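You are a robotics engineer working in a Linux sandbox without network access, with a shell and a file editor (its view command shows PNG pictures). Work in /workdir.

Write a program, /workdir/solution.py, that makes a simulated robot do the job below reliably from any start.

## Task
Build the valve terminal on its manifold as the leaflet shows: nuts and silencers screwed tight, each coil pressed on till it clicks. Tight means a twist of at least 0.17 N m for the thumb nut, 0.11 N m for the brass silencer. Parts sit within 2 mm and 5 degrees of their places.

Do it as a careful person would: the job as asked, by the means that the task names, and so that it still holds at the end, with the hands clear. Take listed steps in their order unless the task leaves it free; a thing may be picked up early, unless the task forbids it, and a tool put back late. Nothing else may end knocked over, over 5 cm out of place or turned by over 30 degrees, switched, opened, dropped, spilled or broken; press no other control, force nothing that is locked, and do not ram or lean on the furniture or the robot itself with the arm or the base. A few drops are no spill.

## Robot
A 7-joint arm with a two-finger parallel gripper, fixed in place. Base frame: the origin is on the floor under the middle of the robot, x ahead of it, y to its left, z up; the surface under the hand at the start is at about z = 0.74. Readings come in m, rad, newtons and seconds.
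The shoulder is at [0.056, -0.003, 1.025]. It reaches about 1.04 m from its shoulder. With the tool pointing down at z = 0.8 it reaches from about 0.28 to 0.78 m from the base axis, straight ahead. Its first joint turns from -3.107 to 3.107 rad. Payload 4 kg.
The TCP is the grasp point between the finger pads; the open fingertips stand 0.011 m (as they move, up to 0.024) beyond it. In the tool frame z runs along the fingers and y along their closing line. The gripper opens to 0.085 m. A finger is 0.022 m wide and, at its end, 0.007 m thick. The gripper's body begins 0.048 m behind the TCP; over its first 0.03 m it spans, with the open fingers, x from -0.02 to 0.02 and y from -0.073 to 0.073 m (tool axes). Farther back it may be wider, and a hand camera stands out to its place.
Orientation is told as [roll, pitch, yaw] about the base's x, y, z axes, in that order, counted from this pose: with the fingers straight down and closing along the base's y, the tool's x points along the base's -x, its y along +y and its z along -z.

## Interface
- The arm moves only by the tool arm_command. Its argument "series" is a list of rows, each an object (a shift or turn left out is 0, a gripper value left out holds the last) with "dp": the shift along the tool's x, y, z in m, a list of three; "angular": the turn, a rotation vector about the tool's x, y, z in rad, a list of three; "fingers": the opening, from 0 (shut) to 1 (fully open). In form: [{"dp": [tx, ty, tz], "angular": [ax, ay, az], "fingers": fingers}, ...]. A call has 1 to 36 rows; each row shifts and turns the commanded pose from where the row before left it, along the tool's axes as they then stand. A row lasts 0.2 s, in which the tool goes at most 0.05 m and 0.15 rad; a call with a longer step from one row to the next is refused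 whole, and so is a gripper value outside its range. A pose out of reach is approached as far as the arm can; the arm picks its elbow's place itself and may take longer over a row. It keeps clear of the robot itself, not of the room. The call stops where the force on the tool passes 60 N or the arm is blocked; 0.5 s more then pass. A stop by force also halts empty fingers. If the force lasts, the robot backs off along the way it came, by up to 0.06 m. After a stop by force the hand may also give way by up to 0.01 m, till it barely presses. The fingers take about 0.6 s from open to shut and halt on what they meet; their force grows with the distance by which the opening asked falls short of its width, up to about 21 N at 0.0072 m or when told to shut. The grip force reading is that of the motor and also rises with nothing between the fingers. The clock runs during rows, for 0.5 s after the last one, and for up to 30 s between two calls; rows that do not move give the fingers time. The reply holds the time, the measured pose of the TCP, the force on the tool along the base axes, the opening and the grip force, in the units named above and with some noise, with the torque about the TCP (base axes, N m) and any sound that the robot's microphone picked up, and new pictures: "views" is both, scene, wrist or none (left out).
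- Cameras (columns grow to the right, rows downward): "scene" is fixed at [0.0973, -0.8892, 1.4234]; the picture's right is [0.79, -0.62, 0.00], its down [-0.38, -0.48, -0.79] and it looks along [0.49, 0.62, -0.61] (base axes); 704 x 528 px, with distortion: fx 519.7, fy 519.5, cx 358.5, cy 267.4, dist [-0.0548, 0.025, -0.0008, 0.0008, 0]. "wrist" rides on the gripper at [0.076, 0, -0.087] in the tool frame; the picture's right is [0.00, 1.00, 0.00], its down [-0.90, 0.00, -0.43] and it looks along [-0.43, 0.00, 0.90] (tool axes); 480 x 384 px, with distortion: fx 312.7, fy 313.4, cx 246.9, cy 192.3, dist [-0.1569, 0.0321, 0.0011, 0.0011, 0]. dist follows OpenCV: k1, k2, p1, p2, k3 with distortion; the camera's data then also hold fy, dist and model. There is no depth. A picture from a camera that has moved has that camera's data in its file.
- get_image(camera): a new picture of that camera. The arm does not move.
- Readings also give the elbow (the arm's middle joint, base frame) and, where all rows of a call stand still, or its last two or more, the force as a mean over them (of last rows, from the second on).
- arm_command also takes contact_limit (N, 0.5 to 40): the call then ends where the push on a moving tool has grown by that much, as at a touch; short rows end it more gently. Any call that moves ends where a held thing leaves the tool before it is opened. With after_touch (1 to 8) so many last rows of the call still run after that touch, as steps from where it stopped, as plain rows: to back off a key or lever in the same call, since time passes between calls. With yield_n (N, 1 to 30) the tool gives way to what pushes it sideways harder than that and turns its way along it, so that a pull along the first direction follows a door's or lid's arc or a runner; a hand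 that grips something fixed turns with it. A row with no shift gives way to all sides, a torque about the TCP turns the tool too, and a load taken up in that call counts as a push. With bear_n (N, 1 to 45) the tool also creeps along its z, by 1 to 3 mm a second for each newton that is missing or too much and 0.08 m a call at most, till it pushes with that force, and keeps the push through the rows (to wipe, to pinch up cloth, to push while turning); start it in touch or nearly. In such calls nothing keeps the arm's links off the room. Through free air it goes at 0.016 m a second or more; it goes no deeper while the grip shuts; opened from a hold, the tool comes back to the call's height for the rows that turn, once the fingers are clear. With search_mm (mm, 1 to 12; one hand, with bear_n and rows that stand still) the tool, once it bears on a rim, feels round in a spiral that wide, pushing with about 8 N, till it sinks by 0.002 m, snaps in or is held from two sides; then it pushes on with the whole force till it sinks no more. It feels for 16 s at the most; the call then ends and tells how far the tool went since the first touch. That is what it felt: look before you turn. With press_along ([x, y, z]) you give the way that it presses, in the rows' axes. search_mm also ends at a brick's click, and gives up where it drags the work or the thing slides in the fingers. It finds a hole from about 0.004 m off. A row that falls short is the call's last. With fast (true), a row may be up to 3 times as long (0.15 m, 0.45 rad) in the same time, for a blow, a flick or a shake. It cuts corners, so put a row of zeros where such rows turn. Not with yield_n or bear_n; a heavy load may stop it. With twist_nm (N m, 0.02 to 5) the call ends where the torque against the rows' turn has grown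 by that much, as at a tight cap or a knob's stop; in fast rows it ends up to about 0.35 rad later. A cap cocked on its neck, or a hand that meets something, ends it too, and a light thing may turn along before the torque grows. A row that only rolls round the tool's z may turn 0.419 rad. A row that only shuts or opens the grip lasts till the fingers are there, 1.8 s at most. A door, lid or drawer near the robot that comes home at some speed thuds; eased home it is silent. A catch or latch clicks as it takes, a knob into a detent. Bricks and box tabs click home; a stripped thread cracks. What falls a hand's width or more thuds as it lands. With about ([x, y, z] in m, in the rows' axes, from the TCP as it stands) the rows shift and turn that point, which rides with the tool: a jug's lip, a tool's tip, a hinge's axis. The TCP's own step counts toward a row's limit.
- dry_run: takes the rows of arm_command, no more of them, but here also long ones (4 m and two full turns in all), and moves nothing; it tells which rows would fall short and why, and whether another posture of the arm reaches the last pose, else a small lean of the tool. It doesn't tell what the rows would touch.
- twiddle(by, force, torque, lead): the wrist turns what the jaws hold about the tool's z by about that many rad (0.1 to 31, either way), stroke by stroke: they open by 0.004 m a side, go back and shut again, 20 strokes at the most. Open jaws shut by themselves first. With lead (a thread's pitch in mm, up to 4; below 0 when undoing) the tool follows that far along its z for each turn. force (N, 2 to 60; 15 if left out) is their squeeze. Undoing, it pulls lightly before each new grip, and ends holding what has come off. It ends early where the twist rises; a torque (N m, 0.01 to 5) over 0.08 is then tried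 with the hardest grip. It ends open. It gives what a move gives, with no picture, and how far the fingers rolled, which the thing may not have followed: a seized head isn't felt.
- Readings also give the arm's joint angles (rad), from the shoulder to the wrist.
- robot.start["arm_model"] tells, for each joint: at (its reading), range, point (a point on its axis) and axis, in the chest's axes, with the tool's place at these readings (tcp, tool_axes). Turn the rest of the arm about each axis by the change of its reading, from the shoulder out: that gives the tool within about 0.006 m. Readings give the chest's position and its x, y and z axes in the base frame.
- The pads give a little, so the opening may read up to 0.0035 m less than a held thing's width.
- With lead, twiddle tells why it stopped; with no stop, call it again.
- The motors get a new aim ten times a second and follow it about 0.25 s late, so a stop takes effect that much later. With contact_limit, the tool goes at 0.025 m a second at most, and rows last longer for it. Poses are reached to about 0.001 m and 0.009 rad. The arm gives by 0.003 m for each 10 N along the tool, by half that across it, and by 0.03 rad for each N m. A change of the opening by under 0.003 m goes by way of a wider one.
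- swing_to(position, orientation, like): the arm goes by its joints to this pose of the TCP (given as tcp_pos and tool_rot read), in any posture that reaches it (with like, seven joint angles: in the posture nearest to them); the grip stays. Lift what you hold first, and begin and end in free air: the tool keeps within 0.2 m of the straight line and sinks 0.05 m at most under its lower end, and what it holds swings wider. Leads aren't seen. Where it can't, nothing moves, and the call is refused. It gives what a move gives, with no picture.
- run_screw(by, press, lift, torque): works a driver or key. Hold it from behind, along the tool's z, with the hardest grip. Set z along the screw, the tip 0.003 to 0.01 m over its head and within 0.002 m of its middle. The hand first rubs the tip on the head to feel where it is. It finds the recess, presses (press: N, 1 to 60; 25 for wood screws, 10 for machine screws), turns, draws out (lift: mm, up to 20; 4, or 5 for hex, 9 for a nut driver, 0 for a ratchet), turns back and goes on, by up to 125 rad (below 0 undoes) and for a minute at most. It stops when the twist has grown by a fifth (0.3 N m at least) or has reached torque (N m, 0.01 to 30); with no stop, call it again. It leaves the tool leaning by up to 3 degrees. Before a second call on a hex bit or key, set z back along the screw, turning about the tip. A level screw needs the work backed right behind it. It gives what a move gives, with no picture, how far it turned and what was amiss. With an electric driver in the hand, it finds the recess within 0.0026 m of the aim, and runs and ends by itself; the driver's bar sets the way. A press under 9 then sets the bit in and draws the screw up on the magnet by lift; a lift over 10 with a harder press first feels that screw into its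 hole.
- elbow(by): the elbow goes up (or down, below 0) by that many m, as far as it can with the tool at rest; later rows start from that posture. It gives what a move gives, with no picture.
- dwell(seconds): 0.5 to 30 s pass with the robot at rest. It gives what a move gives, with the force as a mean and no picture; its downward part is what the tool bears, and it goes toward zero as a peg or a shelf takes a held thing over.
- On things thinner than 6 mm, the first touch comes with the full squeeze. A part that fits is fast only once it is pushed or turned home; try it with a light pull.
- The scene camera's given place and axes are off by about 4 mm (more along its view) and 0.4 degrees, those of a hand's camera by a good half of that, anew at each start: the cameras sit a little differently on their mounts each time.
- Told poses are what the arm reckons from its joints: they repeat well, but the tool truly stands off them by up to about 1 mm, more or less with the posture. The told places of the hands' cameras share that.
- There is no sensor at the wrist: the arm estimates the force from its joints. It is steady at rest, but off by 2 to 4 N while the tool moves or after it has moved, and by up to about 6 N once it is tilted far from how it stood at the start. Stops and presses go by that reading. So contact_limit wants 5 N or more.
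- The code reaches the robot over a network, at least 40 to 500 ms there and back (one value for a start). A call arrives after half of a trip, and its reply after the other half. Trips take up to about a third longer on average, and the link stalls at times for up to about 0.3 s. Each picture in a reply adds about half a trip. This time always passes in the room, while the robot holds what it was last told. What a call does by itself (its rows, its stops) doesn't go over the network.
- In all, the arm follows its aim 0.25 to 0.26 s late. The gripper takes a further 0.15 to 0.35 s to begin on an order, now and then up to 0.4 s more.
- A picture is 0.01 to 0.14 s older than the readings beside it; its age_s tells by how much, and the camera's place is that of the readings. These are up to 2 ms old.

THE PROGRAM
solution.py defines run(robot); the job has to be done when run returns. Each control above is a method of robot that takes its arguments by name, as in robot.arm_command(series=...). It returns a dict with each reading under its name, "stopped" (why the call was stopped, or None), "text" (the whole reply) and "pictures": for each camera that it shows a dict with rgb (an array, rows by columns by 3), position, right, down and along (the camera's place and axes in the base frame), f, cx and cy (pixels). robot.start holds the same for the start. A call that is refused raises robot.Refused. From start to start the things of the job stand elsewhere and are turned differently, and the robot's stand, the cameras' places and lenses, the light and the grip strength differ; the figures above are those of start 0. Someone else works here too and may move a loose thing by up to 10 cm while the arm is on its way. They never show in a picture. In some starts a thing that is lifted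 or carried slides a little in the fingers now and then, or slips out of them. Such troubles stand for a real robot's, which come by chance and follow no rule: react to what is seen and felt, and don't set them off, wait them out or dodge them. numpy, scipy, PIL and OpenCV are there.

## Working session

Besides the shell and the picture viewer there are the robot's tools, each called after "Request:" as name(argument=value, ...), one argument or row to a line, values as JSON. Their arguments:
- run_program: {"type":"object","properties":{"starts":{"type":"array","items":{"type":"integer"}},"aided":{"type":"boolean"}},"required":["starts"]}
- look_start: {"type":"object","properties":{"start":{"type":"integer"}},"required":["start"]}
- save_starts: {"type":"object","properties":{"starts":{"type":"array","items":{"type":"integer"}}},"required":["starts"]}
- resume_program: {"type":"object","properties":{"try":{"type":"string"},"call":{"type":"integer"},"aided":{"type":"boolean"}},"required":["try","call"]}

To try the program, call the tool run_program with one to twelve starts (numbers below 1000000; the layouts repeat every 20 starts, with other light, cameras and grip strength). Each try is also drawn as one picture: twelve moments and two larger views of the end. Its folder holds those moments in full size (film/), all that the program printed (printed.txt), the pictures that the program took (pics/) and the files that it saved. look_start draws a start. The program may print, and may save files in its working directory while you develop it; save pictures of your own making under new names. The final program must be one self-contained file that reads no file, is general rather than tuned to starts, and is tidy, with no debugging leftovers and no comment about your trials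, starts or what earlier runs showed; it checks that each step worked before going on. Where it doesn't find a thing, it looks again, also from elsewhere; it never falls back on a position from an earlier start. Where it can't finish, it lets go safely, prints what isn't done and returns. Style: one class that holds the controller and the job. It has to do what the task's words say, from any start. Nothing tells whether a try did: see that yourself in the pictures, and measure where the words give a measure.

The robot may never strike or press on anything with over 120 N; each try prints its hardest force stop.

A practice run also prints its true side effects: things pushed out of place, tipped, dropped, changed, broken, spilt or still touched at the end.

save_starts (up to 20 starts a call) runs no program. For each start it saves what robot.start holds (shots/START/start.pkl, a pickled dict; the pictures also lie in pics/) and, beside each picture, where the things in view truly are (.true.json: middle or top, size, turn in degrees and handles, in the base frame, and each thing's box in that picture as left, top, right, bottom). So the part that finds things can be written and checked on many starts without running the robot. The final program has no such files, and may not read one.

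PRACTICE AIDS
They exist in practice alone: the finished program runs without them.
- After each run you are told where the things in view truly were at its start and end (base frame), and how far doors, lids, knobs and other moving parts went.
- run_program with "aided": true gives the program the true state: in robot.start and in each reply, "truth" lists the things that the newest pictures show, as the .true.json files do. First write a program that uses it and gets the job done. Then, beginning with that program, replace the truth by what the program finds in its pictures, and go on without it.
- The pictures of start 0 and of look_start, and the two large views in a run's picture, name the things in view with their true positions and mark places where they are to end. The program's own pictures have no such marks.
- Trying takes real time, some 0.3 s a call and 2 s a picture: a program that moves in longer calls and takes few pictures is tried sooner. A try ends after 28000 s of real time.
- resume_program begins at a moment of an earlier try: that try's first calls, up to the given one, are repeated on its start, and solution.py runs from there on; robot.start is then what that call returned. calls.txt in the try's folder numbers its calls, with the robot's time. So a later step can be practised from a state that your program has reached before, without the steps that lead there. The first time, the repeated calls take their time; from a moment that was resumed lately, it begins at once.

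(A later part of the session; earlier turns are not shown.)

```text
                                                                                                                                                                                                                                                                                                                                                                                                                                                                                                                                                                                                                                                                                                                                                                                                                                                                                                                                                                                                                                                                                                                                                                                                                                                                                                                                                                                                                                                                                                                                                                                                                                                                                                                                                                                                                                                                                                                                                                                                                                                                                                                                                                                                                                                                                                                                                                                                                           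                                                                                         
478 NOCLICK; 499 NOCLICK; 663 HOME [-0.7  1.1 -1.4  1.5  1.1  1.4  0.2]  [] 19

start 53: the program ran to its end; ended at 1213 s after 692 calls; force stops 0; side effects: none; picture: runs/022_start53/film.png
truly, at the start (base frame, m): seal plate middle [0.733, 0.196, 0.758], turned -90.0 degrees; seal plate middle [0.733, 0.153, 0.758], turned -90.0 degrees; seal plate middle [0.733, 0.11, 0.758], turned -90.0 degrees; seal plate middle [0.733, 0.067, 0.758], turned -90.0 degrees; seal plate middle [0.733, 0.024, 0.758], turned -90.0 degrees; blue valve middle [0.593, 0.328, 0.771], turned 100.0 degrees; red valve middle [0.441, 0.092, 0.763], turned -41.0 degrees; blanking block middle [0.825, 0.361, 0.753], turned 108.0 degrees; blue valve middle [0.46, 0.223, 0.763], turned -97.0 degrees; red valve middle [0.591, 0.424, 0.771], turned 23.0 degrees; clamp bar middle [0.645, -0.112, 0.762], turned 0.0 degrees; thumb nut middle [0.576, -0.309, 0.749], turned -164.0 degrees; thumb nut middle [0.685, -0.309, 0.749], turned -63.0 degrees; solenoid coil middle [0.411, -0.189, 0.753], turned 114.0 degrees; solenoid coil middle [0.554, 0.059, 0.761], turned 146.0 degrees; solenoid coil middle [0.651, -0.15, 0.761], turned -13.0 degrees
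truly, at the end (base frame, m): seal plate middle [0.61, 0.186, 0.776], turned -90.0 degrees; seal plate middle [0.61, 0.149, 0.776], turned -90.0 degrees; seal plate middle [0.61, 0.11, 0.776], turned -90.0 degrees; seal plate middle [0.61, 0.073, 0.776], turned -90.0 degrees; blue valve middle [0.61, 0.186, 0.801], turned -90.0 degrees; red valve middle [0.61, 0.148, 0.801], turned -90.0 degrees; blanking block middle [0.61, 0.111, 0.791], turned -90.0 degrees; blue valve middle [0.61, 0.072, 0.801], turned -90.0 degrees; red valve middle [0.61, 0.034, 0.801], turned -90.0 degrees; clamp bar middle [0.6, 0.111, 0.808], turned 90.0 degrees; thumb nut middle [0.6, 0.0, 0.82], turned 98.0 degrees; thumb nut middle [0.6, 0.22, 0.821], turned 59.0 degrees; solenoid coil middle [0.629, 0.034, 0.817], turned -152.0 degrees; solenoid coil middle [0.629, 0.186, 0.818], turned 141.0 degrees; solenoid coil middle [0.629, 0.148, 0.818], turned 53.0 degrees; solenoid coil middle [0.629, 0.073, 0.817], turned -22.0 degrees
                                                                                                                                                                                                                                                                                                                                                                                                                                                                                                                                                                                                                                                                                                                                                                                                                                                                                                                                                                                                                                                                                                                                                                                                                                                                                                                                                                                                                          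                                                                                                                                                                                                                                                                                                                                                                                                                                                                                                                                                                                                                                                                                                                                                                                                                                                                                            
47 STOCK 20; 65 HIGH seal plate 9.5; 224 LOST blanking block [-230.  220.   55.]; 227 NEAR blanking block [([-228.0, 223.0, -19.0], 76.7, 0.82, '')]; 227 NOPICK blanking block; 498 NOCLICK; 519 NOCLICK; 539 NOCLICK; 690 HOME [-0.6  1.1 -1.2  1.3  1.   1.4  0.3]  [] 19

start 54: the program ran to its end; ended at 1415 s after 741 calls; force stops 0; side effects: none; picture: runs/022_start54/film.png
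truly, at the start (base frame, m): seal plate middle [0.745, 0.256, 0.758], turned -94.0 degrees; seal plate middle [0.742, 0.213, 0.758], turned -94.0 degrees; seal plate middle [0.739, 0.17, 0.758], turned -94.0 degrees; seal plate middle [0.736, 0.127, 0.758], turned -94.0 degrees; seal plate middle [0.733, 0.085, 0.758], turned -94.0 degrees; blue valve middle [0.633, 0.508, 0.771], turned 0.0 degrees; red valve middle [0.46, 0.315, 0.763], turned -73.0 degrees; blanking block middle [0.767, 0.516, 0.761], turned -27.0 degrees; blue valve middle [0.488, 0.185, 0.763], turned 155.0 degrees; red valve middle [0.351, 0.364, 0.763], turned 36.0 degrees; clamp bar middle [0.645, -0.062, 0.762], turned 0.0 degrees; thumb nut middle [0.896, -0.094, 0.749], turned -13.0 degrees; thumb nut middle [0.447, 0.094, 0.749], turned -39.0 degrees; solenoid coil middle [0.53, 0.086, 0.751], turned -87.0 degrees; solenoid coil middle [0.898, -0.161, 0.753], turned -8.0 degrees; solenoid coil middle [0.442, -0.009, 0.753], turned -31.0 degrees
truly, at the end (base frame, m): seal plate middle [0.61, 0.084, 0.776], turned 90.0 degrees; seal plate middle [0.61, 0.236, 0.776], turned 90.0 degrees; seal plate middle [0.61, 0.198, 0.776], turned -90.0 degrees; seal plate middle [0.61, 0.16, 0.776], turned -90.0 degrees; seal plate middle [0.61, 0.122, 0.776], turned -90.0 degrees; blue valve middle [0.61, 0.123, 0.801], turned -90.0 degrees; red valve middle [0.61, 0.198, 0.801], turned -90.0 degrees; blanking block middle [0.61, 0.16, 0.791], turned -90.0 degrees; blue valve middle [0.61, 0.237, 0.801], turned -90.0 degrees; red valve middle [0.61, 0.084, 0.801], turned -90.0 degrees; clamp bar middle [0.601, 0.16, 0.808], turned 90.0 degrees; thumb nut middle [0.6, 0.27, 0.821], turned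 -59.0 degrees; thumb nut middle [0.6, 0.05, 0.82], turned -178.0 degrees; solenoid coil middle [0.629, 0.084, 0.817], turned -9.0 degrees; solenoid coil middle [0.629, 0.123, 0.817], turned 81.0 degrees; solenoid coil middle [0.629, 0.236, 0.818], turned -27.0 degrees
                                                                                                                                                                                                                                                                                                                                                                                                                                                                                                                                                                                                                                                                                                                                                                                                                                                                                                                                                                                                                                                                                                                                                                                                                                                                                                                                                                                                                                                                                                                                                                                                                                                                                                                                                                                                                                                                                                                                                                                                                                                                                                                                                                                                                  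                                                                                                                                                                                                                                                                                                  
46 STOCK 20; 503 NOCLICK; 739 HOME [-0.5  1.1 -1.2  1.3  1.   1.4  0.3]  [] 19

start 55: the program ran to its end; ended at 1694 s after 888 calls; force stops 0; side effects: none; picture: runs/022_start55/film.png
truly, at the start (base frame, m): seal plate middle [0.681, 0.185, 0.758], turned -86.0 degrees; seal plate middle [0.683, 0.142, 0.758], turned -86.0 degrees; seal plate middle [0.686, 0.099, 0.758], turned -86.0 degrees; seal plate middle [0.689, 0.056, 0.758], turned -86.0 degrees; seal plate middle [0.692, 0.013, 0.758], turned -86.0 degrees; blue valve middle [0.794, 0.435, 0.763], turned 83.0 degrees; red valve middle [0.398, 0.472, 0.763], turned -121.0 degrees; blanking block middle [0.628, 0.428, 0.761], turned 14.0 degrees; blue valve middle [0.708, 0.338, 0.768], turned 129.0 degrees; red valve middle [0.395, 0.271, 0.763], turned 131.0 degrees; clamp bar middle [0.595, -0.112, 0.762], turned 0.0 degrees; thumb nut middle [0.576, -0.255, 0.757], turned -168.0 degrees; thumb nut middle [0.78, -0.232, 0.749], turned 72.0 degrees; solenoid coil middle [0.51, -0.003, 0.761], turned 85.0 degrees; solenoid coil middle [0.407, -0.024, 0.753], turned -100.0 degrees; solenoid coil middle [0.765, -0.165, 0.753], turned -9.0 degrees
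truly, at the end (base frame, m): seal plate middle [0.56, 0.187, 0.776], turned -90.0 degrees; seal plate middle [0.56, 0.149, 0.776], turned -90.0 degrees; seal plate middle [0.56, 0.11, 0.776], turned -90.0 degrees; seal plate middle [0.56, 0.073, 0.776], turned -90.0 degrees; seal plate middle [0.56, 0.034, 0.776], turned -90.0 degrees; blue valve middle [0.56, 0.073, 0.801], turned -90.0 degrees; red valve middle [0.56, 0.034, 0.801], turned -90.0 degrees; blanking block middle [0.56, 0.111, 0.791], turned 90.0 degrees; blue valve middle [0.56, 0.187, 0.801], turned -90.0 degrees; red valve middle [0.56, 0.149, 0.801], turned -90.0 degrees; clamp bar middle [0.55, 0.111, 0.808], turned 90.0 degrees; thumb nut middle [0.55, 0.0, 0.821], turned 94.0 degrees; thumb nut middle [0.55, 0.22, 0.821], turned 128.0 degrees; solenoid coil middle [0.579, 0.034, 0.818], turned -27.0 degrees; solenoid coil middle [0.579, 0.187, 0.818], turned -100.0 degrees; solenoid coil middle [0.579, 0.072, 0.818], turned 30.0 degrees
                                                                                                                                                                                                                                                                                                                                                                                                                                                                                                                                                                                                                                                                                                                                                                                                                                                                                                                                                                                                                                                                                                                                                                                                                                                                                                                                                                                                                          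                                                                                                                                                                                                                                                                                                                                                                                                                                      
 LOST blue valve [120. 301.  63.]; 228 NEAR blue valve [([204.0, 309.0, -15.0], 0.0, 0.81, '')]; 382 HIGH thumb nut 3.5; 405 HIGH thumb nut 2.8; 518 NOPICK solenoid coil; 524 NOPICK solenoid coil; 533 NOPICK solenoid coil; 542 NOPICK solenoid coil; 551 NOPICK solenoid coil; 560 NOPICK solenoid coil; 569 NOPICK solenoid coil; 578 NOPICK solenoid coil; 587 NOPICK solenoid coil; 625 NOCLICK; 684 LOST solenoid coil [-115. -227.   91.]; 687 NEAR solenoid coil [([-170.0, -330.0, -23.0], 90.0, 0.8, '')]; 701 LOST solenoid coil [-175. -346.   30.]; 704 NEAR solenoid coil [([-171.0, -327.0, -23.0], 90.0, 0.76, '')]; 704 NOPICK solenoid coil; 742 NOCLICK; 886 HOME [-0.7  1.1 -1.4  1.5  1.1  1.4  0.2]  [] 19

start 56: the program ran to its end; ended at 1230 s after 709 calls; force stops 0; side effects: none; picture: runs/022_start56/film.png
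truly, at the start (base frame, m): seal plate middle [0.679, 0.171, 0.758], turned -90.0 degrees; seal plate middle [0.679, 0.128, 0.758], turned -90.0 degrees; seal plate middle [0.679, 0.085, 0.758], turned -90.0 degrees; seal plate middle [0.679, 0.042, 0.758], turned -90.0 degrees; seal plate middle [0.679, -0.001, 0.758], turned -90.0 degrees; blue valve middle [0.526, 0.479, 0.771], turned -93.0 degrees; red valve middle [0.375, 0.088, 0.763], turned 16.0 degrees; blanking block middle [0.524, 0.419, 0.761], turned 168.0 degrees; blue valve middle [0.696, 0.288, 0.763], turned 115.0 degrees; red valve middle [0.46, 0.378, 0.771], turned -172.0 degrees; clamp bar middle [0.595, -0.112, 0.762], turned 0.0 degrees; thumb nut middle [0.764, -0.192, 0.749], turned -17.0 degrees; thumb nut middle [0.387, -0.258, 0.749], turned -46.0 degrees; solenoid coil middle [0.849, -0.16, 0.753], turned 40.0 degrees; solenoid coil middle [0.41, -0.187, 0.753], turned -41.0 degrees; solenoid coil middle [0.69, -0.064, 0.753], turned -173.0 degrees
truly, at the end (base frame, m): seal plate middle [0.56, 0.186, 0.776], turned -90.0 degrees; seal plate middle [0.56, 0.148, 0.776], turned -90.0 degrees; seal plate middle [0.56, 0.11, 0.776], turned -90.0 degrees; seal plate middle [0.56, 0.072, 0.776], turned -90.0 degrees; seal plate middle [0.56, 0.034, 0.776], turned -90.0 degrees; blue valve middle [0.56, 0.072, 0.801], turned -90.0 degrees; red valve middle [0.56, 0.148, 0.801], turned -90.0 degrees; blanking block middle [0.56, 0.11, 0.791], turned -90.0 degrees; blue valve middle [0.56, 0.186, 0.801], turned -90.0 degrees; red valve middle [0.56, 0.034, 0.801], turned -90.0 degrees; clamp bar middle [0.55, 0.11, 0.808], turned 90.0 degrees; thumb nut middle [0.55, 0.22, 0.821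], turned 110.0 degrees; thumb nut middle [0.55, 0.0, 0.821], turned -111.0 degrees; solenoid coil middle [0.579, 0.034, 0.818], turned -114.0 degrees; solenoid coil middle [0.579, 0.072, 0.818], turned -75.0 degrees; solenoid coil middle [0.579, 0.186, 0.817], turned -172.0 degrees
                                                                                                                                                                                                                                                                                                                                                                                                                                                                                                                                                                                                                                                                                                                                                                                                                                                                                                                                                                                                                                                                                                                                                                                                                                                                                                                                                                                                                                                                                                                                                                                                                                                                                                                                                                                                                                                                                                                                                                                                                                                                                                                                                                                                    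                                                                                                                                                                                                                                                                                                                                          
707 HOME [-0.7  1.1 -1.4  1.5  1.1  1.4  0.2]  [] 19
```

```bash
cd /workdir; ls; wc -l src/*.py; ls runs | tail -20
```

```text
dev
pics
runs
shots
solution.py
src
start0
  469 src/1_head.py
  408 src/2_arm.py
  465 src/3_parts.py
  320 src/4_hand.py
  221 src/5_job.py
 1883 total
021_start23
021_start24
021_start27
021_start28
021_start29
021_start32
021_start33
021_start38
022_start41
022_start42
022_start43
022_start45
022_start46
022_start47
022_start49
022_start50
022_start53
022_start54
022_start55
022_start56
```

```bash
cd /workdir; cat src/1_head.py
```

```text
"""Builds the pneumatic valve terminal on its manifold, in the order of the leaflet.

The wrist camera is calibrated on the manifold's hole pattern.  Parts are found by fitting
their shapes to the pictures, gripped where a model of the hand clears everything around
them, measured again in the fingers and fed onto their seats by touch.  A part that lies,
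stands on its head or is only reached with a leaning hand is first stood on a free spot.

Lengths are in millimetres and angles in radians; a pose is a 4 x 4 matrix.
"""
from contextlib import suppress
from functools import lru_cache
from itertools import product
from types import SimpleNamespace as Record

import cv2
import numpy as np
from numpy.linalg import inv, norm
from scipy.optimize import least_squares
from scipy.spatial.transform import Rotation

X, Y, Z = np.eye(3)
PI = np.pi


# ---------------------------------------------------------------------------- geometry

def shift(x=0.0, y=0.0, z=0.0):
    pose = np.eye(4)
    pose[:3, 3] = x, y, z
    return pose


def turn(rotation_vector):
    pose = np.eye(4)
    pose[:3, :3] = cv2.Rodrigues(np.array(rotation_vector, float))[0]
    return pose


def rotation_of(pose):
    return Rotation.from_matrix(pose[:3, :3]).as_rotvec()


def angle_between(a, b):
    return np.arctan2(norm(np.cross(a, b)), a @ b)


def turn_onto(a, b):
    """The shortest rotation vector that takes the direction a to b."""
    return unit(np.cross(a, b)) * angle_between(a, b)


def turn_about(point, rotation_vector):
    return shift(*point) @ turn(rotation_vector) @ shift(*-point)


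def moved_to(pose, position):
    pose = pose.copy()
    pose[:3, 3] = position
    return pose


def apply(pose, points):
    return np.asarray(points, float) @ pose[:3, :3].T + pose[:3, 3]


def unit(vectors):
    return vectors / np.maximum(norm(vectors, axis=-1, keepdims=True), 1e-12)


def wrap(angle):
    return (angle + PI) % (2 * PI) - PI


def ramp(value, low, high):
    return np.clip((value - low) / (high - low), 0, 1)


def packed(values):
    """A map of values from -1 to 1, as bytes."""
    return np.uint8(np.clip(values, -1, 1) * 127 + 128.5)


def unpacked(image):
    return (image - np.float32(128)) / 127 if image.dtype == np.uint8 else image


def box(x, y, z, colour=None, rounded=False):
    """A solid block; each extent is a (from, to) pair, or one number for both ways."""
    low, high = np.array([sorted(e) if np.ndim(e) else (-e, e) for e in (x, y, z)], float).T
    return Record(pose=shift(*(low + high) / 2), half=(high - low) / 2, colour=colour,
                  rounded=rounded)


def rod(radius, z, colour=None, x=0.0, y=0.0):
    """A solid upright cylinder."""
    return box((x - radius, x + radius), (y - radius, y + radius), z, colour, rounded=True)


def spot(radius, z, colour=None, x=0.0):
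    """A hole's mouth or a round mark on a level face."""
    return rod(radius, (z - 0.02, z + 0.02), colour, x)


def placed(pose, solids):
    return [Record(**{**vars(s), "pose": pose @ s.pose}) for s in solids]


def distance(solids, points, far=60.0):
    """Signed distance from each point to the nearest solid, at most `far`."""
    flat = points.reshape(-1, 3)
    nearest = np.full(len(flat), far)
    low, high = flat.min(0) - far, flat.max(0) + far
    for s in solids:
        centre, axes = s.pose[:3, 3], s.pose[:3, :3]
        extent = np.abs(axes) @ s.half
        if (centre + extent < low).any() or (centre - extent > high).any():
            continue
        x, y, z = np.abs(axes.T @ (flat - centre).T)
        if s.rounded:
            side = np.hypot(x, y) - s.half[0]
        else:
            side = _outside(x - s.half[0], y - s.half[1])
        nearest = np.minimum(nearest, _outside(side, z - s.half[2]))
    return nearest.reshape(points.shape[:-1])


def _outside(a, b):
    return np.where((a > 0) & (b > 0), np.sqrt(a * a + b * b), np.maximum(a, b))


def trace(solids, eye, points):
    """At what share of the way to each point the ray from the eye meets a solid, and which."""
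    shares, indices = np.full(len(points), np.inf), np.full(len(points), -1)
    rays = points - eye
    for index, s in enumerate(solids):
        origin = (eye - s.pose[:3, 3]) @ s.pose[:3, :3]
        ray = s.pose[:3, :3].T @ rays.T + 1e-9
        middle, spread = -origin[:, None] / ray, s.half[:, None] / np.abs(ray)
        if s.rounded:
            square = ray[0] ** 2 + ray[1] ** 2
            middle[:2] = -(origin[:2] @ ray[:2]) / square
            inside = middle[0] ** 2 - (origin[:2] @ origin[:2] - s.half[0] ** 2) / square
            spread[:2] = np.sqrt(np.maximum(inside, 0))
        enters, leaves = (middle - spread).max(0), (middle + spread).min(0)
        hit = (enters < leaves) & (enters > 0) & (enters < shares)
        shares[hit], indices[hit] = enters[hit], index
    return shares, indices


def edges(solids, eye, spacing, most=24):
    """Points along the solids' edges and outlines as seen from the eye, with the edges' ways."""
    points, ways = [], []
    for s in solids:
        half, lines = s.half + 0.01, []
        if s.rounded:
            angles = np.linspace(0, 2 * PI, max(14, int(6 * half[0] / spacing)), endpoint=False)
            ring = np.c_[np.cos(angles), np.sin(angles), 0 * angles]
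            for z in (-half[2], half[2]) if half[2] > 0.5 else (half[2] * np.sign(
                    (eye - s.pose[:3, 3]) @ s.pose[:3, 2]),):
                points.append(apply(s.pose, ring * half + z * Z))
                ways.append(ring[:, [1, 0, 2]] * (-1, 1, 1) @ s.pose[:3, :3].T)
            x, y, _ = (eye - s.pose[:3, 3]) @ s.pose[:3, :3]
            spread = np.arccos(min(half[0] / max(np.hypot(x, y), 1e-6), 1))
            lines = [(np.array([np.cos(a), np.sin(a), 0]), 2)
                     for a in np.arctan2(y, x) + np.array([spread, -spread])]
        else:
            lines = [(np.roll((0, a, b), k), k) for k in range(3) for a in (-1, 1) for b in (-1, 1)]
        for middle, k in lines:
            count = min(int(2 * half[k] / spacing), most)
            ticks = (2 * np.arange(count) + 1 - count) / max(count, 1)
            points.append(apply(s.pose, (middle + np.outer(ticks, np.eye(3)[k])) * half))
            ways.append(np.broadcast_to(s.pose[:3, k], (count, 3)))
    return np.concatenate(points), np.concatenate(ways)


def skin(solids, spacing):
    """Points spread over the surfaces of the solids."""
    points = []
    for s in solids:
        ticks = [np.linspace(-1, 1, int(2 * h / spacing) + 2) for h in s.half]
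        grid = np.stack(np.meshgrid(*ticks), -1).reshape(-1, 3)
        grid = grid[np.abs(grid).max(1) == 1]
        if s.rounded:
            grid[:, :2] = unit(grid[:, :2]) * np.abs(grid[:, :2]).max(1, keepdims=True)
        points.append(apply(s.pose, grid * s.half))
    return np.concatenate(points)


# ---------------------------------------------------------------------------- the robot

DOWN = turn(PI * Y)
SHOULDER = np.array([60.0, 0.0, 1025.0])
UPPER_ARM, FOREARM, HAND_LENGTH = 420.8, 314.3, 309.5
NEAREST, REACH = 285.0, 724.0
HOME = np.array([440.0, 0.0, 1050.0])
FULLY_OPEN = 85.0
CAMERA_AT = np.array([76.0, 0.0, -87.0])
CAMERA_SIGHT = unit(np.array([-0.31, 0.0, 0.95]))
HOVER, RELEASE = 45.0, 8
GIVE = 0.33  # how far the arm gives for each newton along the tool
ROW_SHIFT, ROW_TURN, ROW_ROLL, ROWS_PER_CALL = 46.0, 0.145, 0.41, 36


def fingertip(opening):
    """How far the fingertips stand beyond the TCP."""
    return np.sqrt(57.15 ** 2 - (opening / 2 - 5.5) ** 2) - 32.4


def finger_solids(opening):
    pad, tip = opening / 2, fingertip(opening)
    solids = []
    for side in (-1, 1):
        solids += [box(11, (side * pad, side * (pad + 7)), (tip - 38, tip)),
                   box(8, (side * (pad + 7), side * (pad + 13.5)), (tip - 38, tip - 6.5)),
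                   box(14, (side * pad, side * (pad + 20)), (tip - 45, tip - 38)),
                   box(18, (side * pad, side * (pad + 33)), (tip - 56, tip - 45)),
                   box(20, (0, side * min(pad + 43, 74)), (-50, tip - 56))]
    return solids


HAND_BODY = [box(20, 74, (-100, -50)), rod(40, (-200, -100)), rod(48, (-350, -200)),
             box((-57, -30), 22, (-121, -83)), box((37, 100), 16, (-125, -82)),
             box((37, 81), 50, (-168, -136))]
BODY_POINTS = skin(HAND_BODY, 14)


@lru_cache(maxsize=None)
def finger_points(opening, spacing):
    return skin(finger_solids(min(opening, FULLY_OPEN)), spacing)


# ---------------------------------------------------------------------------- the parts
# A part's frame lies in the middle of its foot, with z up and x along its length.

HOLE_ROW = (-23, -11, 0, 11, 23)


def block_shape(colour):
    return [box(31.8, 10.85, (0, 26), colour)] + [spot(2.75, 0, "hole", x) for x in HOLE_ROW]


def valve_shape(colour):
    return block_shape(colour) + [rod(3.6, (26, 46), x=19), spot(3, 26, "yellow", -26)]


SHAPES = {
    "seal plate": [box(31.9, 10.9, (0, 4), "green")]
    + [spot(2.8, z, x=x) for x in HOLE_ROW for z in (0, 4)],
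    "blue valve": valve_shape("blue"),
    "red valve": valve_shape("red"),
    "blanking block": block_shape("dark"),
    "clamp bar": [box(120.8, 8.85, (0, 8), "yellow")]
    + [spot(3.5, z, x=x) for x in (-110, 110) for z in (0, 8)],
    "thumb nut": [rod(11.8, (6, 18), "knurl"), rod(6.8, (0, 6)),
                  spot(3.1, 18, "hole"), spot(3.3, 0, "hole")],
    "solenoid coil": [rod(10.7, (0, 14.5), "dark"), rod(10.8, (14.5, 20), "yellow"),
                      rod(10.65, (20, 27), "dark"), rod(4.1, (27, 31))],
    "brass silencer": [rod(9.85, (17, 39.5), "brown"), rod(10.3, (7.5, 17)), rod(5, (0, 7.5)),
                       rod(8, (30, 42), "brown")],
}
NEEDED = {"seal plate": 5, "clamp bar": 1, "blue valve": 2, "red valve": 2, "brass silencer": 2,
          "solenoid coil": 4, "blanking block": 1, "thumb nut": 2}
FLAT_PARTS = ("seal plate", "clamp bar")
GOOD_MATCH = 0.68
FAIR_MATCH = {kind: 0.6 if kind == "thumb nut" else 0.5 for kind in NEEDED}
SKINS = {kind: skin(shape, 4.0) for kind, shape in SHAPES.items()}
MIDDLES = {kind: (points.min(0) + points.max(0)) / 2 for kind, points in SKINS.items()}
# The middle of what catches the eye in a picture of each part.
MARKS = {**MIDDLES, "brass silencer": 29 * Z, "blue valve": 14 * Z, "red valve": 14 * Z}

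# Each colour as log(red / green) + j log(blue / green) against the bench, with its spread of hue.
HUES = {"green": (-0.73 - 0.5j, 0.3), "blue": (-0.42 + 0.53j, 0.35), "red": (0.95 - 0.1j, 0.3),
        "yellow": (0.15 - 0.85j, 0.16), "brown": (0.32 - 0.48j, 0.13)}

# Patches on and around a nut's side: weight, radius, and offsets across and along from its head.
KNURL_PATCHES = ((0.75, 12, np.linspace(-11, 11, 12), (-4, -2, 0, 2, 4)),
                 (0.35, 6.8, (-4, -2, 0, 2, 4), (-8.5, -9.5, -10.5)),
                 (-0.35, 6.8, (-4, -2, 0, 2, 4), (8.5, 9.5, 10.5)),
                 (-0.3, 0, (-10.5, 10.5), (-11, -9.5, 9.5, 11)),
                 (-0.45, 0, (-16.5, -15, 15, 16.5), (-4, 0, 4)))


def is_round(kind):
    return SHAPES[kind][0].rounded


def middle_of(part):
    return apply(part.pose, MIDDLES[part.kind])


def spun(attitude, count, span=2 * PI):
    """An attitude, turned about the vertical in even steps."""
    return [turn(k * span / count * Z) @ attitude for k in range(count)]


def rest_attitudes(kind):
    """The ways in which a part is mostly found."""
    if is_round(kind):
        return [np.eye(4), DOWN] + spun(turn(PI / 2 * Y), 16) + spun(turn(PI / 4 * Y), 10)
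    if "valve" in kind:
        return spun(np.eye(4), 24)
    return spun(np.eye(4), 48 if kind == "clamp bar" else 12, PI)


def fallen_attitudes(kind):
    """The further ways in which a part may lie or lean after a fall."""
    if is_round(kind):
        tilts = ((1, 0, 6), (3, 0, 14), (5, 0, 14), (6, 0, 10), (7, 0, 6))
    elif kind == "clamp bar":
        tilts = ((0.4, 0, 96), (0, 2, 96))
    else:
        tilts = [(pitch, roll, 8 if pitch == 4 else 18) for pitch in range(5)
                 for roll in ((-1, 0, 1, 2), (0, 1, 2), (0, 2))[(pitch == 0) + 2 * (pitch == 4)]]
    return [attitude for pitch, roll, count in tilts
            for attitude in spun(turn(pitch * PI / 8 * Y) @ turn(roll * PI / 4 * X), count)]


def look_alikes(part):
    """Other poses in which the part's main body would take about the same room."""
    if part.kind in FLAT_PARTS:
        turns = []
    elif is_round(part.kind):
        turns = [DOWN]
    else:
        turns = [turn(a * PI * Z) @ turn(b * PI / 2 * X)
                 for a in range(1 + ("valve" in part.kind)) for b in range(4)][1:]
    heights = {"thumb nut": (9, 12), "solenoid coil": (13.5,), "brass silencer": (25,)}
    return [part.pose @ shift(z=z) @ t @ shift(z=-z)
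            for t in turns for z in heights.get(part.kind, (13,))]


def twins(kind, pose):
    """The poses that can't be told from this one."""
    if "valve" in kind:
        return [pose]
    if not is_round(kind):
        return [pose, pose @ turn(PI * Z)]
    first = np.arctan2(pose[2, 1], pose[2, 0])
    return [pose @ turn((first + k * PI / 12) * Z) for k in range(24)]


def list_grips(width, spins, centre, asides, depths, steepest, cost=0.0, flat=False, waist=None):
    """Tool poses in a part's frame, the fingertips aside of and past a centre (x, z).

    `asides` and `depths` stand in the order of preference, and `steepest` counts steps of
    15 degrees.  A round part must have enough of its `waist` (from, to) between the pads.
    """
    grips = []
    for spin, (i, aside), (k, depth), pitch in product(
            spins, enumerate(asides), enumerate(depths), np.arange(-steepest, steepest + 1) * PI / 12):
        slant = turn(pitch * Y) @ shift(aside) if waist else shift(aside) @ turn(pitch * Y)
        tips = (shift(centre[0], 0, centre[1]) @ turn(spin * PI * Z) @ DOWN @ slant
                @ shift(z=depth - flat * 11 * abs(np.tan(pitch))))
        price = cost + (0.4 + 0.5 * flat) * ((i + 1) // 2) + 0.3 * k + (2 + 4 * flat) * abs(pitch)
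        if waist:
            x, _, z = apply(inv(tips), np.arange(waist[0] + 0.5, waist[1])[:, None] * Z).T
            contact = np.sum((np.abs(x) < 10.5) & (z < -0.5))
            price += 3 * ramp(contact, 11, 5) if contact >= 5 else np.inf
        final = pitch == aside == 0 if waist else abs(pitch) < 0.55 and centre[0] == 0
        if price < np.inf:
            grips.append(Record(pose=tips @ shift(z=-fingertip(width)), width=width, cost=price,
                                anchor=apply(tips, -3 * Z), final=final, rough=False))
    return grips


def block_grips(ways_round):
    return (list_grips(64, (0.5, -0.5)[:ways_round], (0, 13), [0], (2, -2, -6), 9)
            + list_grips(22, (0, 1)[:ways_round], (0, 13), (0, -15, 15), (2, -3, -6), 8, 0.6))


def rough_grips(kind, pose):
    """Grips that take a part in any pose by whatever comes between the pads.

    They cost more the less squarely the pads meet it, and only serve to get it into the open.
    """
    points, grips = skin(SHAPES[kind], 2.0) - MIDDLES[kind], []
    leans = [0 * Z] + [lean * apply(around, X) for lean in (0.3, 0.65) for around in spun(np.eye(4), 6)]
    for lean, level in product(leans, spun(DOWN, 24)):
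        axes = moved_to(inv(pose) @ turn(lean) @ level, MIDDLES[kind])
        x, y, z = (points @ axes[:3, :3]).T
        for aside, depth in product(np.linspace(x.min(), x.max(), int(np.ptp(x) / 60) * 2 + 5),
                                    (3.5, 7, 12, 18)):
            tips = z[np.abs(x - aside) < 11].min() + depth
            beyond = np.maximum(np.abs(x - aside) - 11, z - tips)
            between = np.c_[x, y, z][beyond < 0]
            low, high = between[:, 1].min(), between[:, 1].max()
            askew = (between[between[:, 1] > high - 1].mean(0)
                     - between[between[:, 1] < low + 1].mean(0))[[0, 2]]
            taper, width = np.ptp(y[beyond < 4]) - (high - low), int(high - low) + 1
            if width < 70 and taper < 5:
                tool = axes @ shift(aside, (low + high) / 2, tips)
                cost = (0.6 * taper + norm(askew) / 8 + 6 / depth + norm(lean)
                        + 2 * abs(aside) / np.ptp(x))
                grips.append(Record(pose=tool @ shift(z=-fingertip(width)), width=width, cost=cost,
                                    anchor=apply(tool, -3 * Z), final=False, rough=True))
    return grips


VALVE_GRIPS = block_grips(2) + list_grips(8, np.arange(16) / 8, (19, 36), [0], [0], 4, 3.0)
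GRIPS = {
    "seal plate": list_grips(22, [0], (0, 4), (0, -14, 14), [3.6], 3, flat=True)
    + list_grips(64, [0.5], (0, 4), [0], [3.6], 3, 3.0, flat=True),
    "clamp bar": list_grips(18, [0], (0, 8), (22, 0, 42, -22, -42), [7.5], 2, flat=True),
    "blue valve": VALVE_GRIPS, "red valve": VALVE_GRIPS, "blanking block": block_grips(1),
    "thumb nut": list_grips(24, [0], (0, 12), (0, -6, 6), (5, 2.5, 0, -2.5), 9, waist=(6, 18)),
    "solenoid coil": list_grips(22, [0], (0, 14), (0, -6, 6), (1, 4, -3), 9, waist=(0, 27)),
    "brass silencer": list_grips(20, [0], (0, 27), (0, -6, 6), (2, -1, -4), 9, waist=(17, 42)),
}

# Ways to come onto a part: how much wider than it the fingers stand, by what angle they stand
# askew, so that they turn it as they shut, and what that costs.
APPROACHES = ((18, 0, 0.0), (12, 0, 0.3), (7, 0, 0.9), (21, 0.25, 2.0), (21, -0.25, 2.0),
              (40, 0.5, 3.5), (40, -0.5, 3.5))
# The turns from facing the robot at which a lying part is easiest to stand up.
SIDEWAYS = (1.1, -1.1, 1.6, -1.6, 0.7, -0.7)


# ---------------------------------------------------------------------------- the station
# The station's frame lies in the middle of the manifold's top face, with x towards the
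# fittings at its back and y towards valve place 1.

TABLE_HEIGHT = 740.0
TABLE, BOARD = -34.0, -26.0
RESTS = {"seal plate": -18.0, "clamp bar": -16.0}
PLACES = (76, 38, 0, -38, -76)
VALVE_ORDER = ("blue valve", "red valve", "blanking block", "blue valve", "red valve")
AIR_HOLES = np.array([(x, y, 0.0) for y in PLACES for x in (-11, 0, 11)])
STUDS = ((-10, -110), (-10, 110))
PORTS = ((18, 148), (18, -148))
MANIFOLD = ([box(57, 178, (TABLE - 20, BOARD), "ground"), box(38, 130, (BOARD, 0)),
             box(38, (130, 166), (BOARD, 0), "dark"), box(38, (-166, -130), (BOARD, 0), "dark")]
            + [box((38, 53.5), (y - 13, y + 13), (-19, -10), "blue") for y in PLACES]
            + [box((x - 2.5, x + 2.5), (y - 2.5, y + 2.5), (0, 12))
               for y in PLACES for x in (-23, 23)]
            + [rod(4, (BOARD, BOARD + 1), x=x, y=y) for x in (-48, 48) for y in (-170, 170)]
            + [rod(3.5, (0, 48), x=x, y=y) for x, y in STUDS])
SURVEY = ((-170, 0), (-170, 190), (-170, 380), (20, 400), (200, 350), (60, 210), (60, -200),
          (210, -330), (20, -380), (-170, -380), (-170, -190))

# How high over its seat a part meets what guides it, and how high it rests once it is guided.
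LEAD_IN = {"seal plate": (12, 0.8), "blue valve": (8, 0), "red valve": (8, 0),
           "blanking block": (8, 0), "clamp bar": (18, 0), "thumb nut": (9.5, 5.6),
           "solenoid coil": (20, 1.5), "brass silencer": (7, 3.3)}

# Where a part is tried around its seat: twice in the middle, then in two rings.
PROBES = [(0, 0)] * 2 + [(radius * np.cos(k * PI / 3), radius * np.sin(k * PI / 3))
                         for radius in (1.3, 2.4) for k in np.array((0, 3, 1, 4, 2, 5)) + (radius > 2) / 2]

# For each threaded part: its width, how high over its foot the fingertips turn it, and the
# twist (N m) that it has to bear.
THREADS = {"thumb nut": Record(width=24, tips=5, twist=0.17),
           "brass silencer": Record(width=20, tips=29, twist=0.11)}
PITCH, STROKE = 1.0, 5.6

# The kit of the next workplace, with its leaflet.
NEIGHBOURS = [box((-86, 154), (-900, -459), (TABLE - 20, BOARD), "ground"),
              box((-68, 50), (-900, -485), (TABLE, -4), "mixed"),
              rod(25, (TABLE, -6), "mixed", 110, -510), rod(13, (TABLE, 90), "mixed", 110, -510),
              box((-86, 154), (-900, -560), (TABLE, 70), "mixed"),
              box((190, 400), (-1000, -555), (TABLE, 270), "mixed")]

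# The leaflet in its own frame, the rack in that of its seal plates and the board in the bar's.
LEAFLET_POSE = shift(205, 0, TABLE) @ turn(0.524 * Y)
LEAFLET = ([box((-5, 10), 214, (0, 305), "mixed")]
           + placed(turn(-0.524 * Y), [box((0, 160), 214, (0, 3), "mixed")]))
RACK = [box(40, 106, (-16, -8), "dark"), box(17, 104, (-8, -0.5))]
FITTINGS_BOARD = ([box(125, (-158, 22), (-38, -10), "ground")]
                  + [box((x - 4, x + 4), 17, (-10, -0.5)) for x in (-70, 70)]
                  + [rod(10, (-10, -2), x=x, y=-77) for x in (-80, -35)])
```

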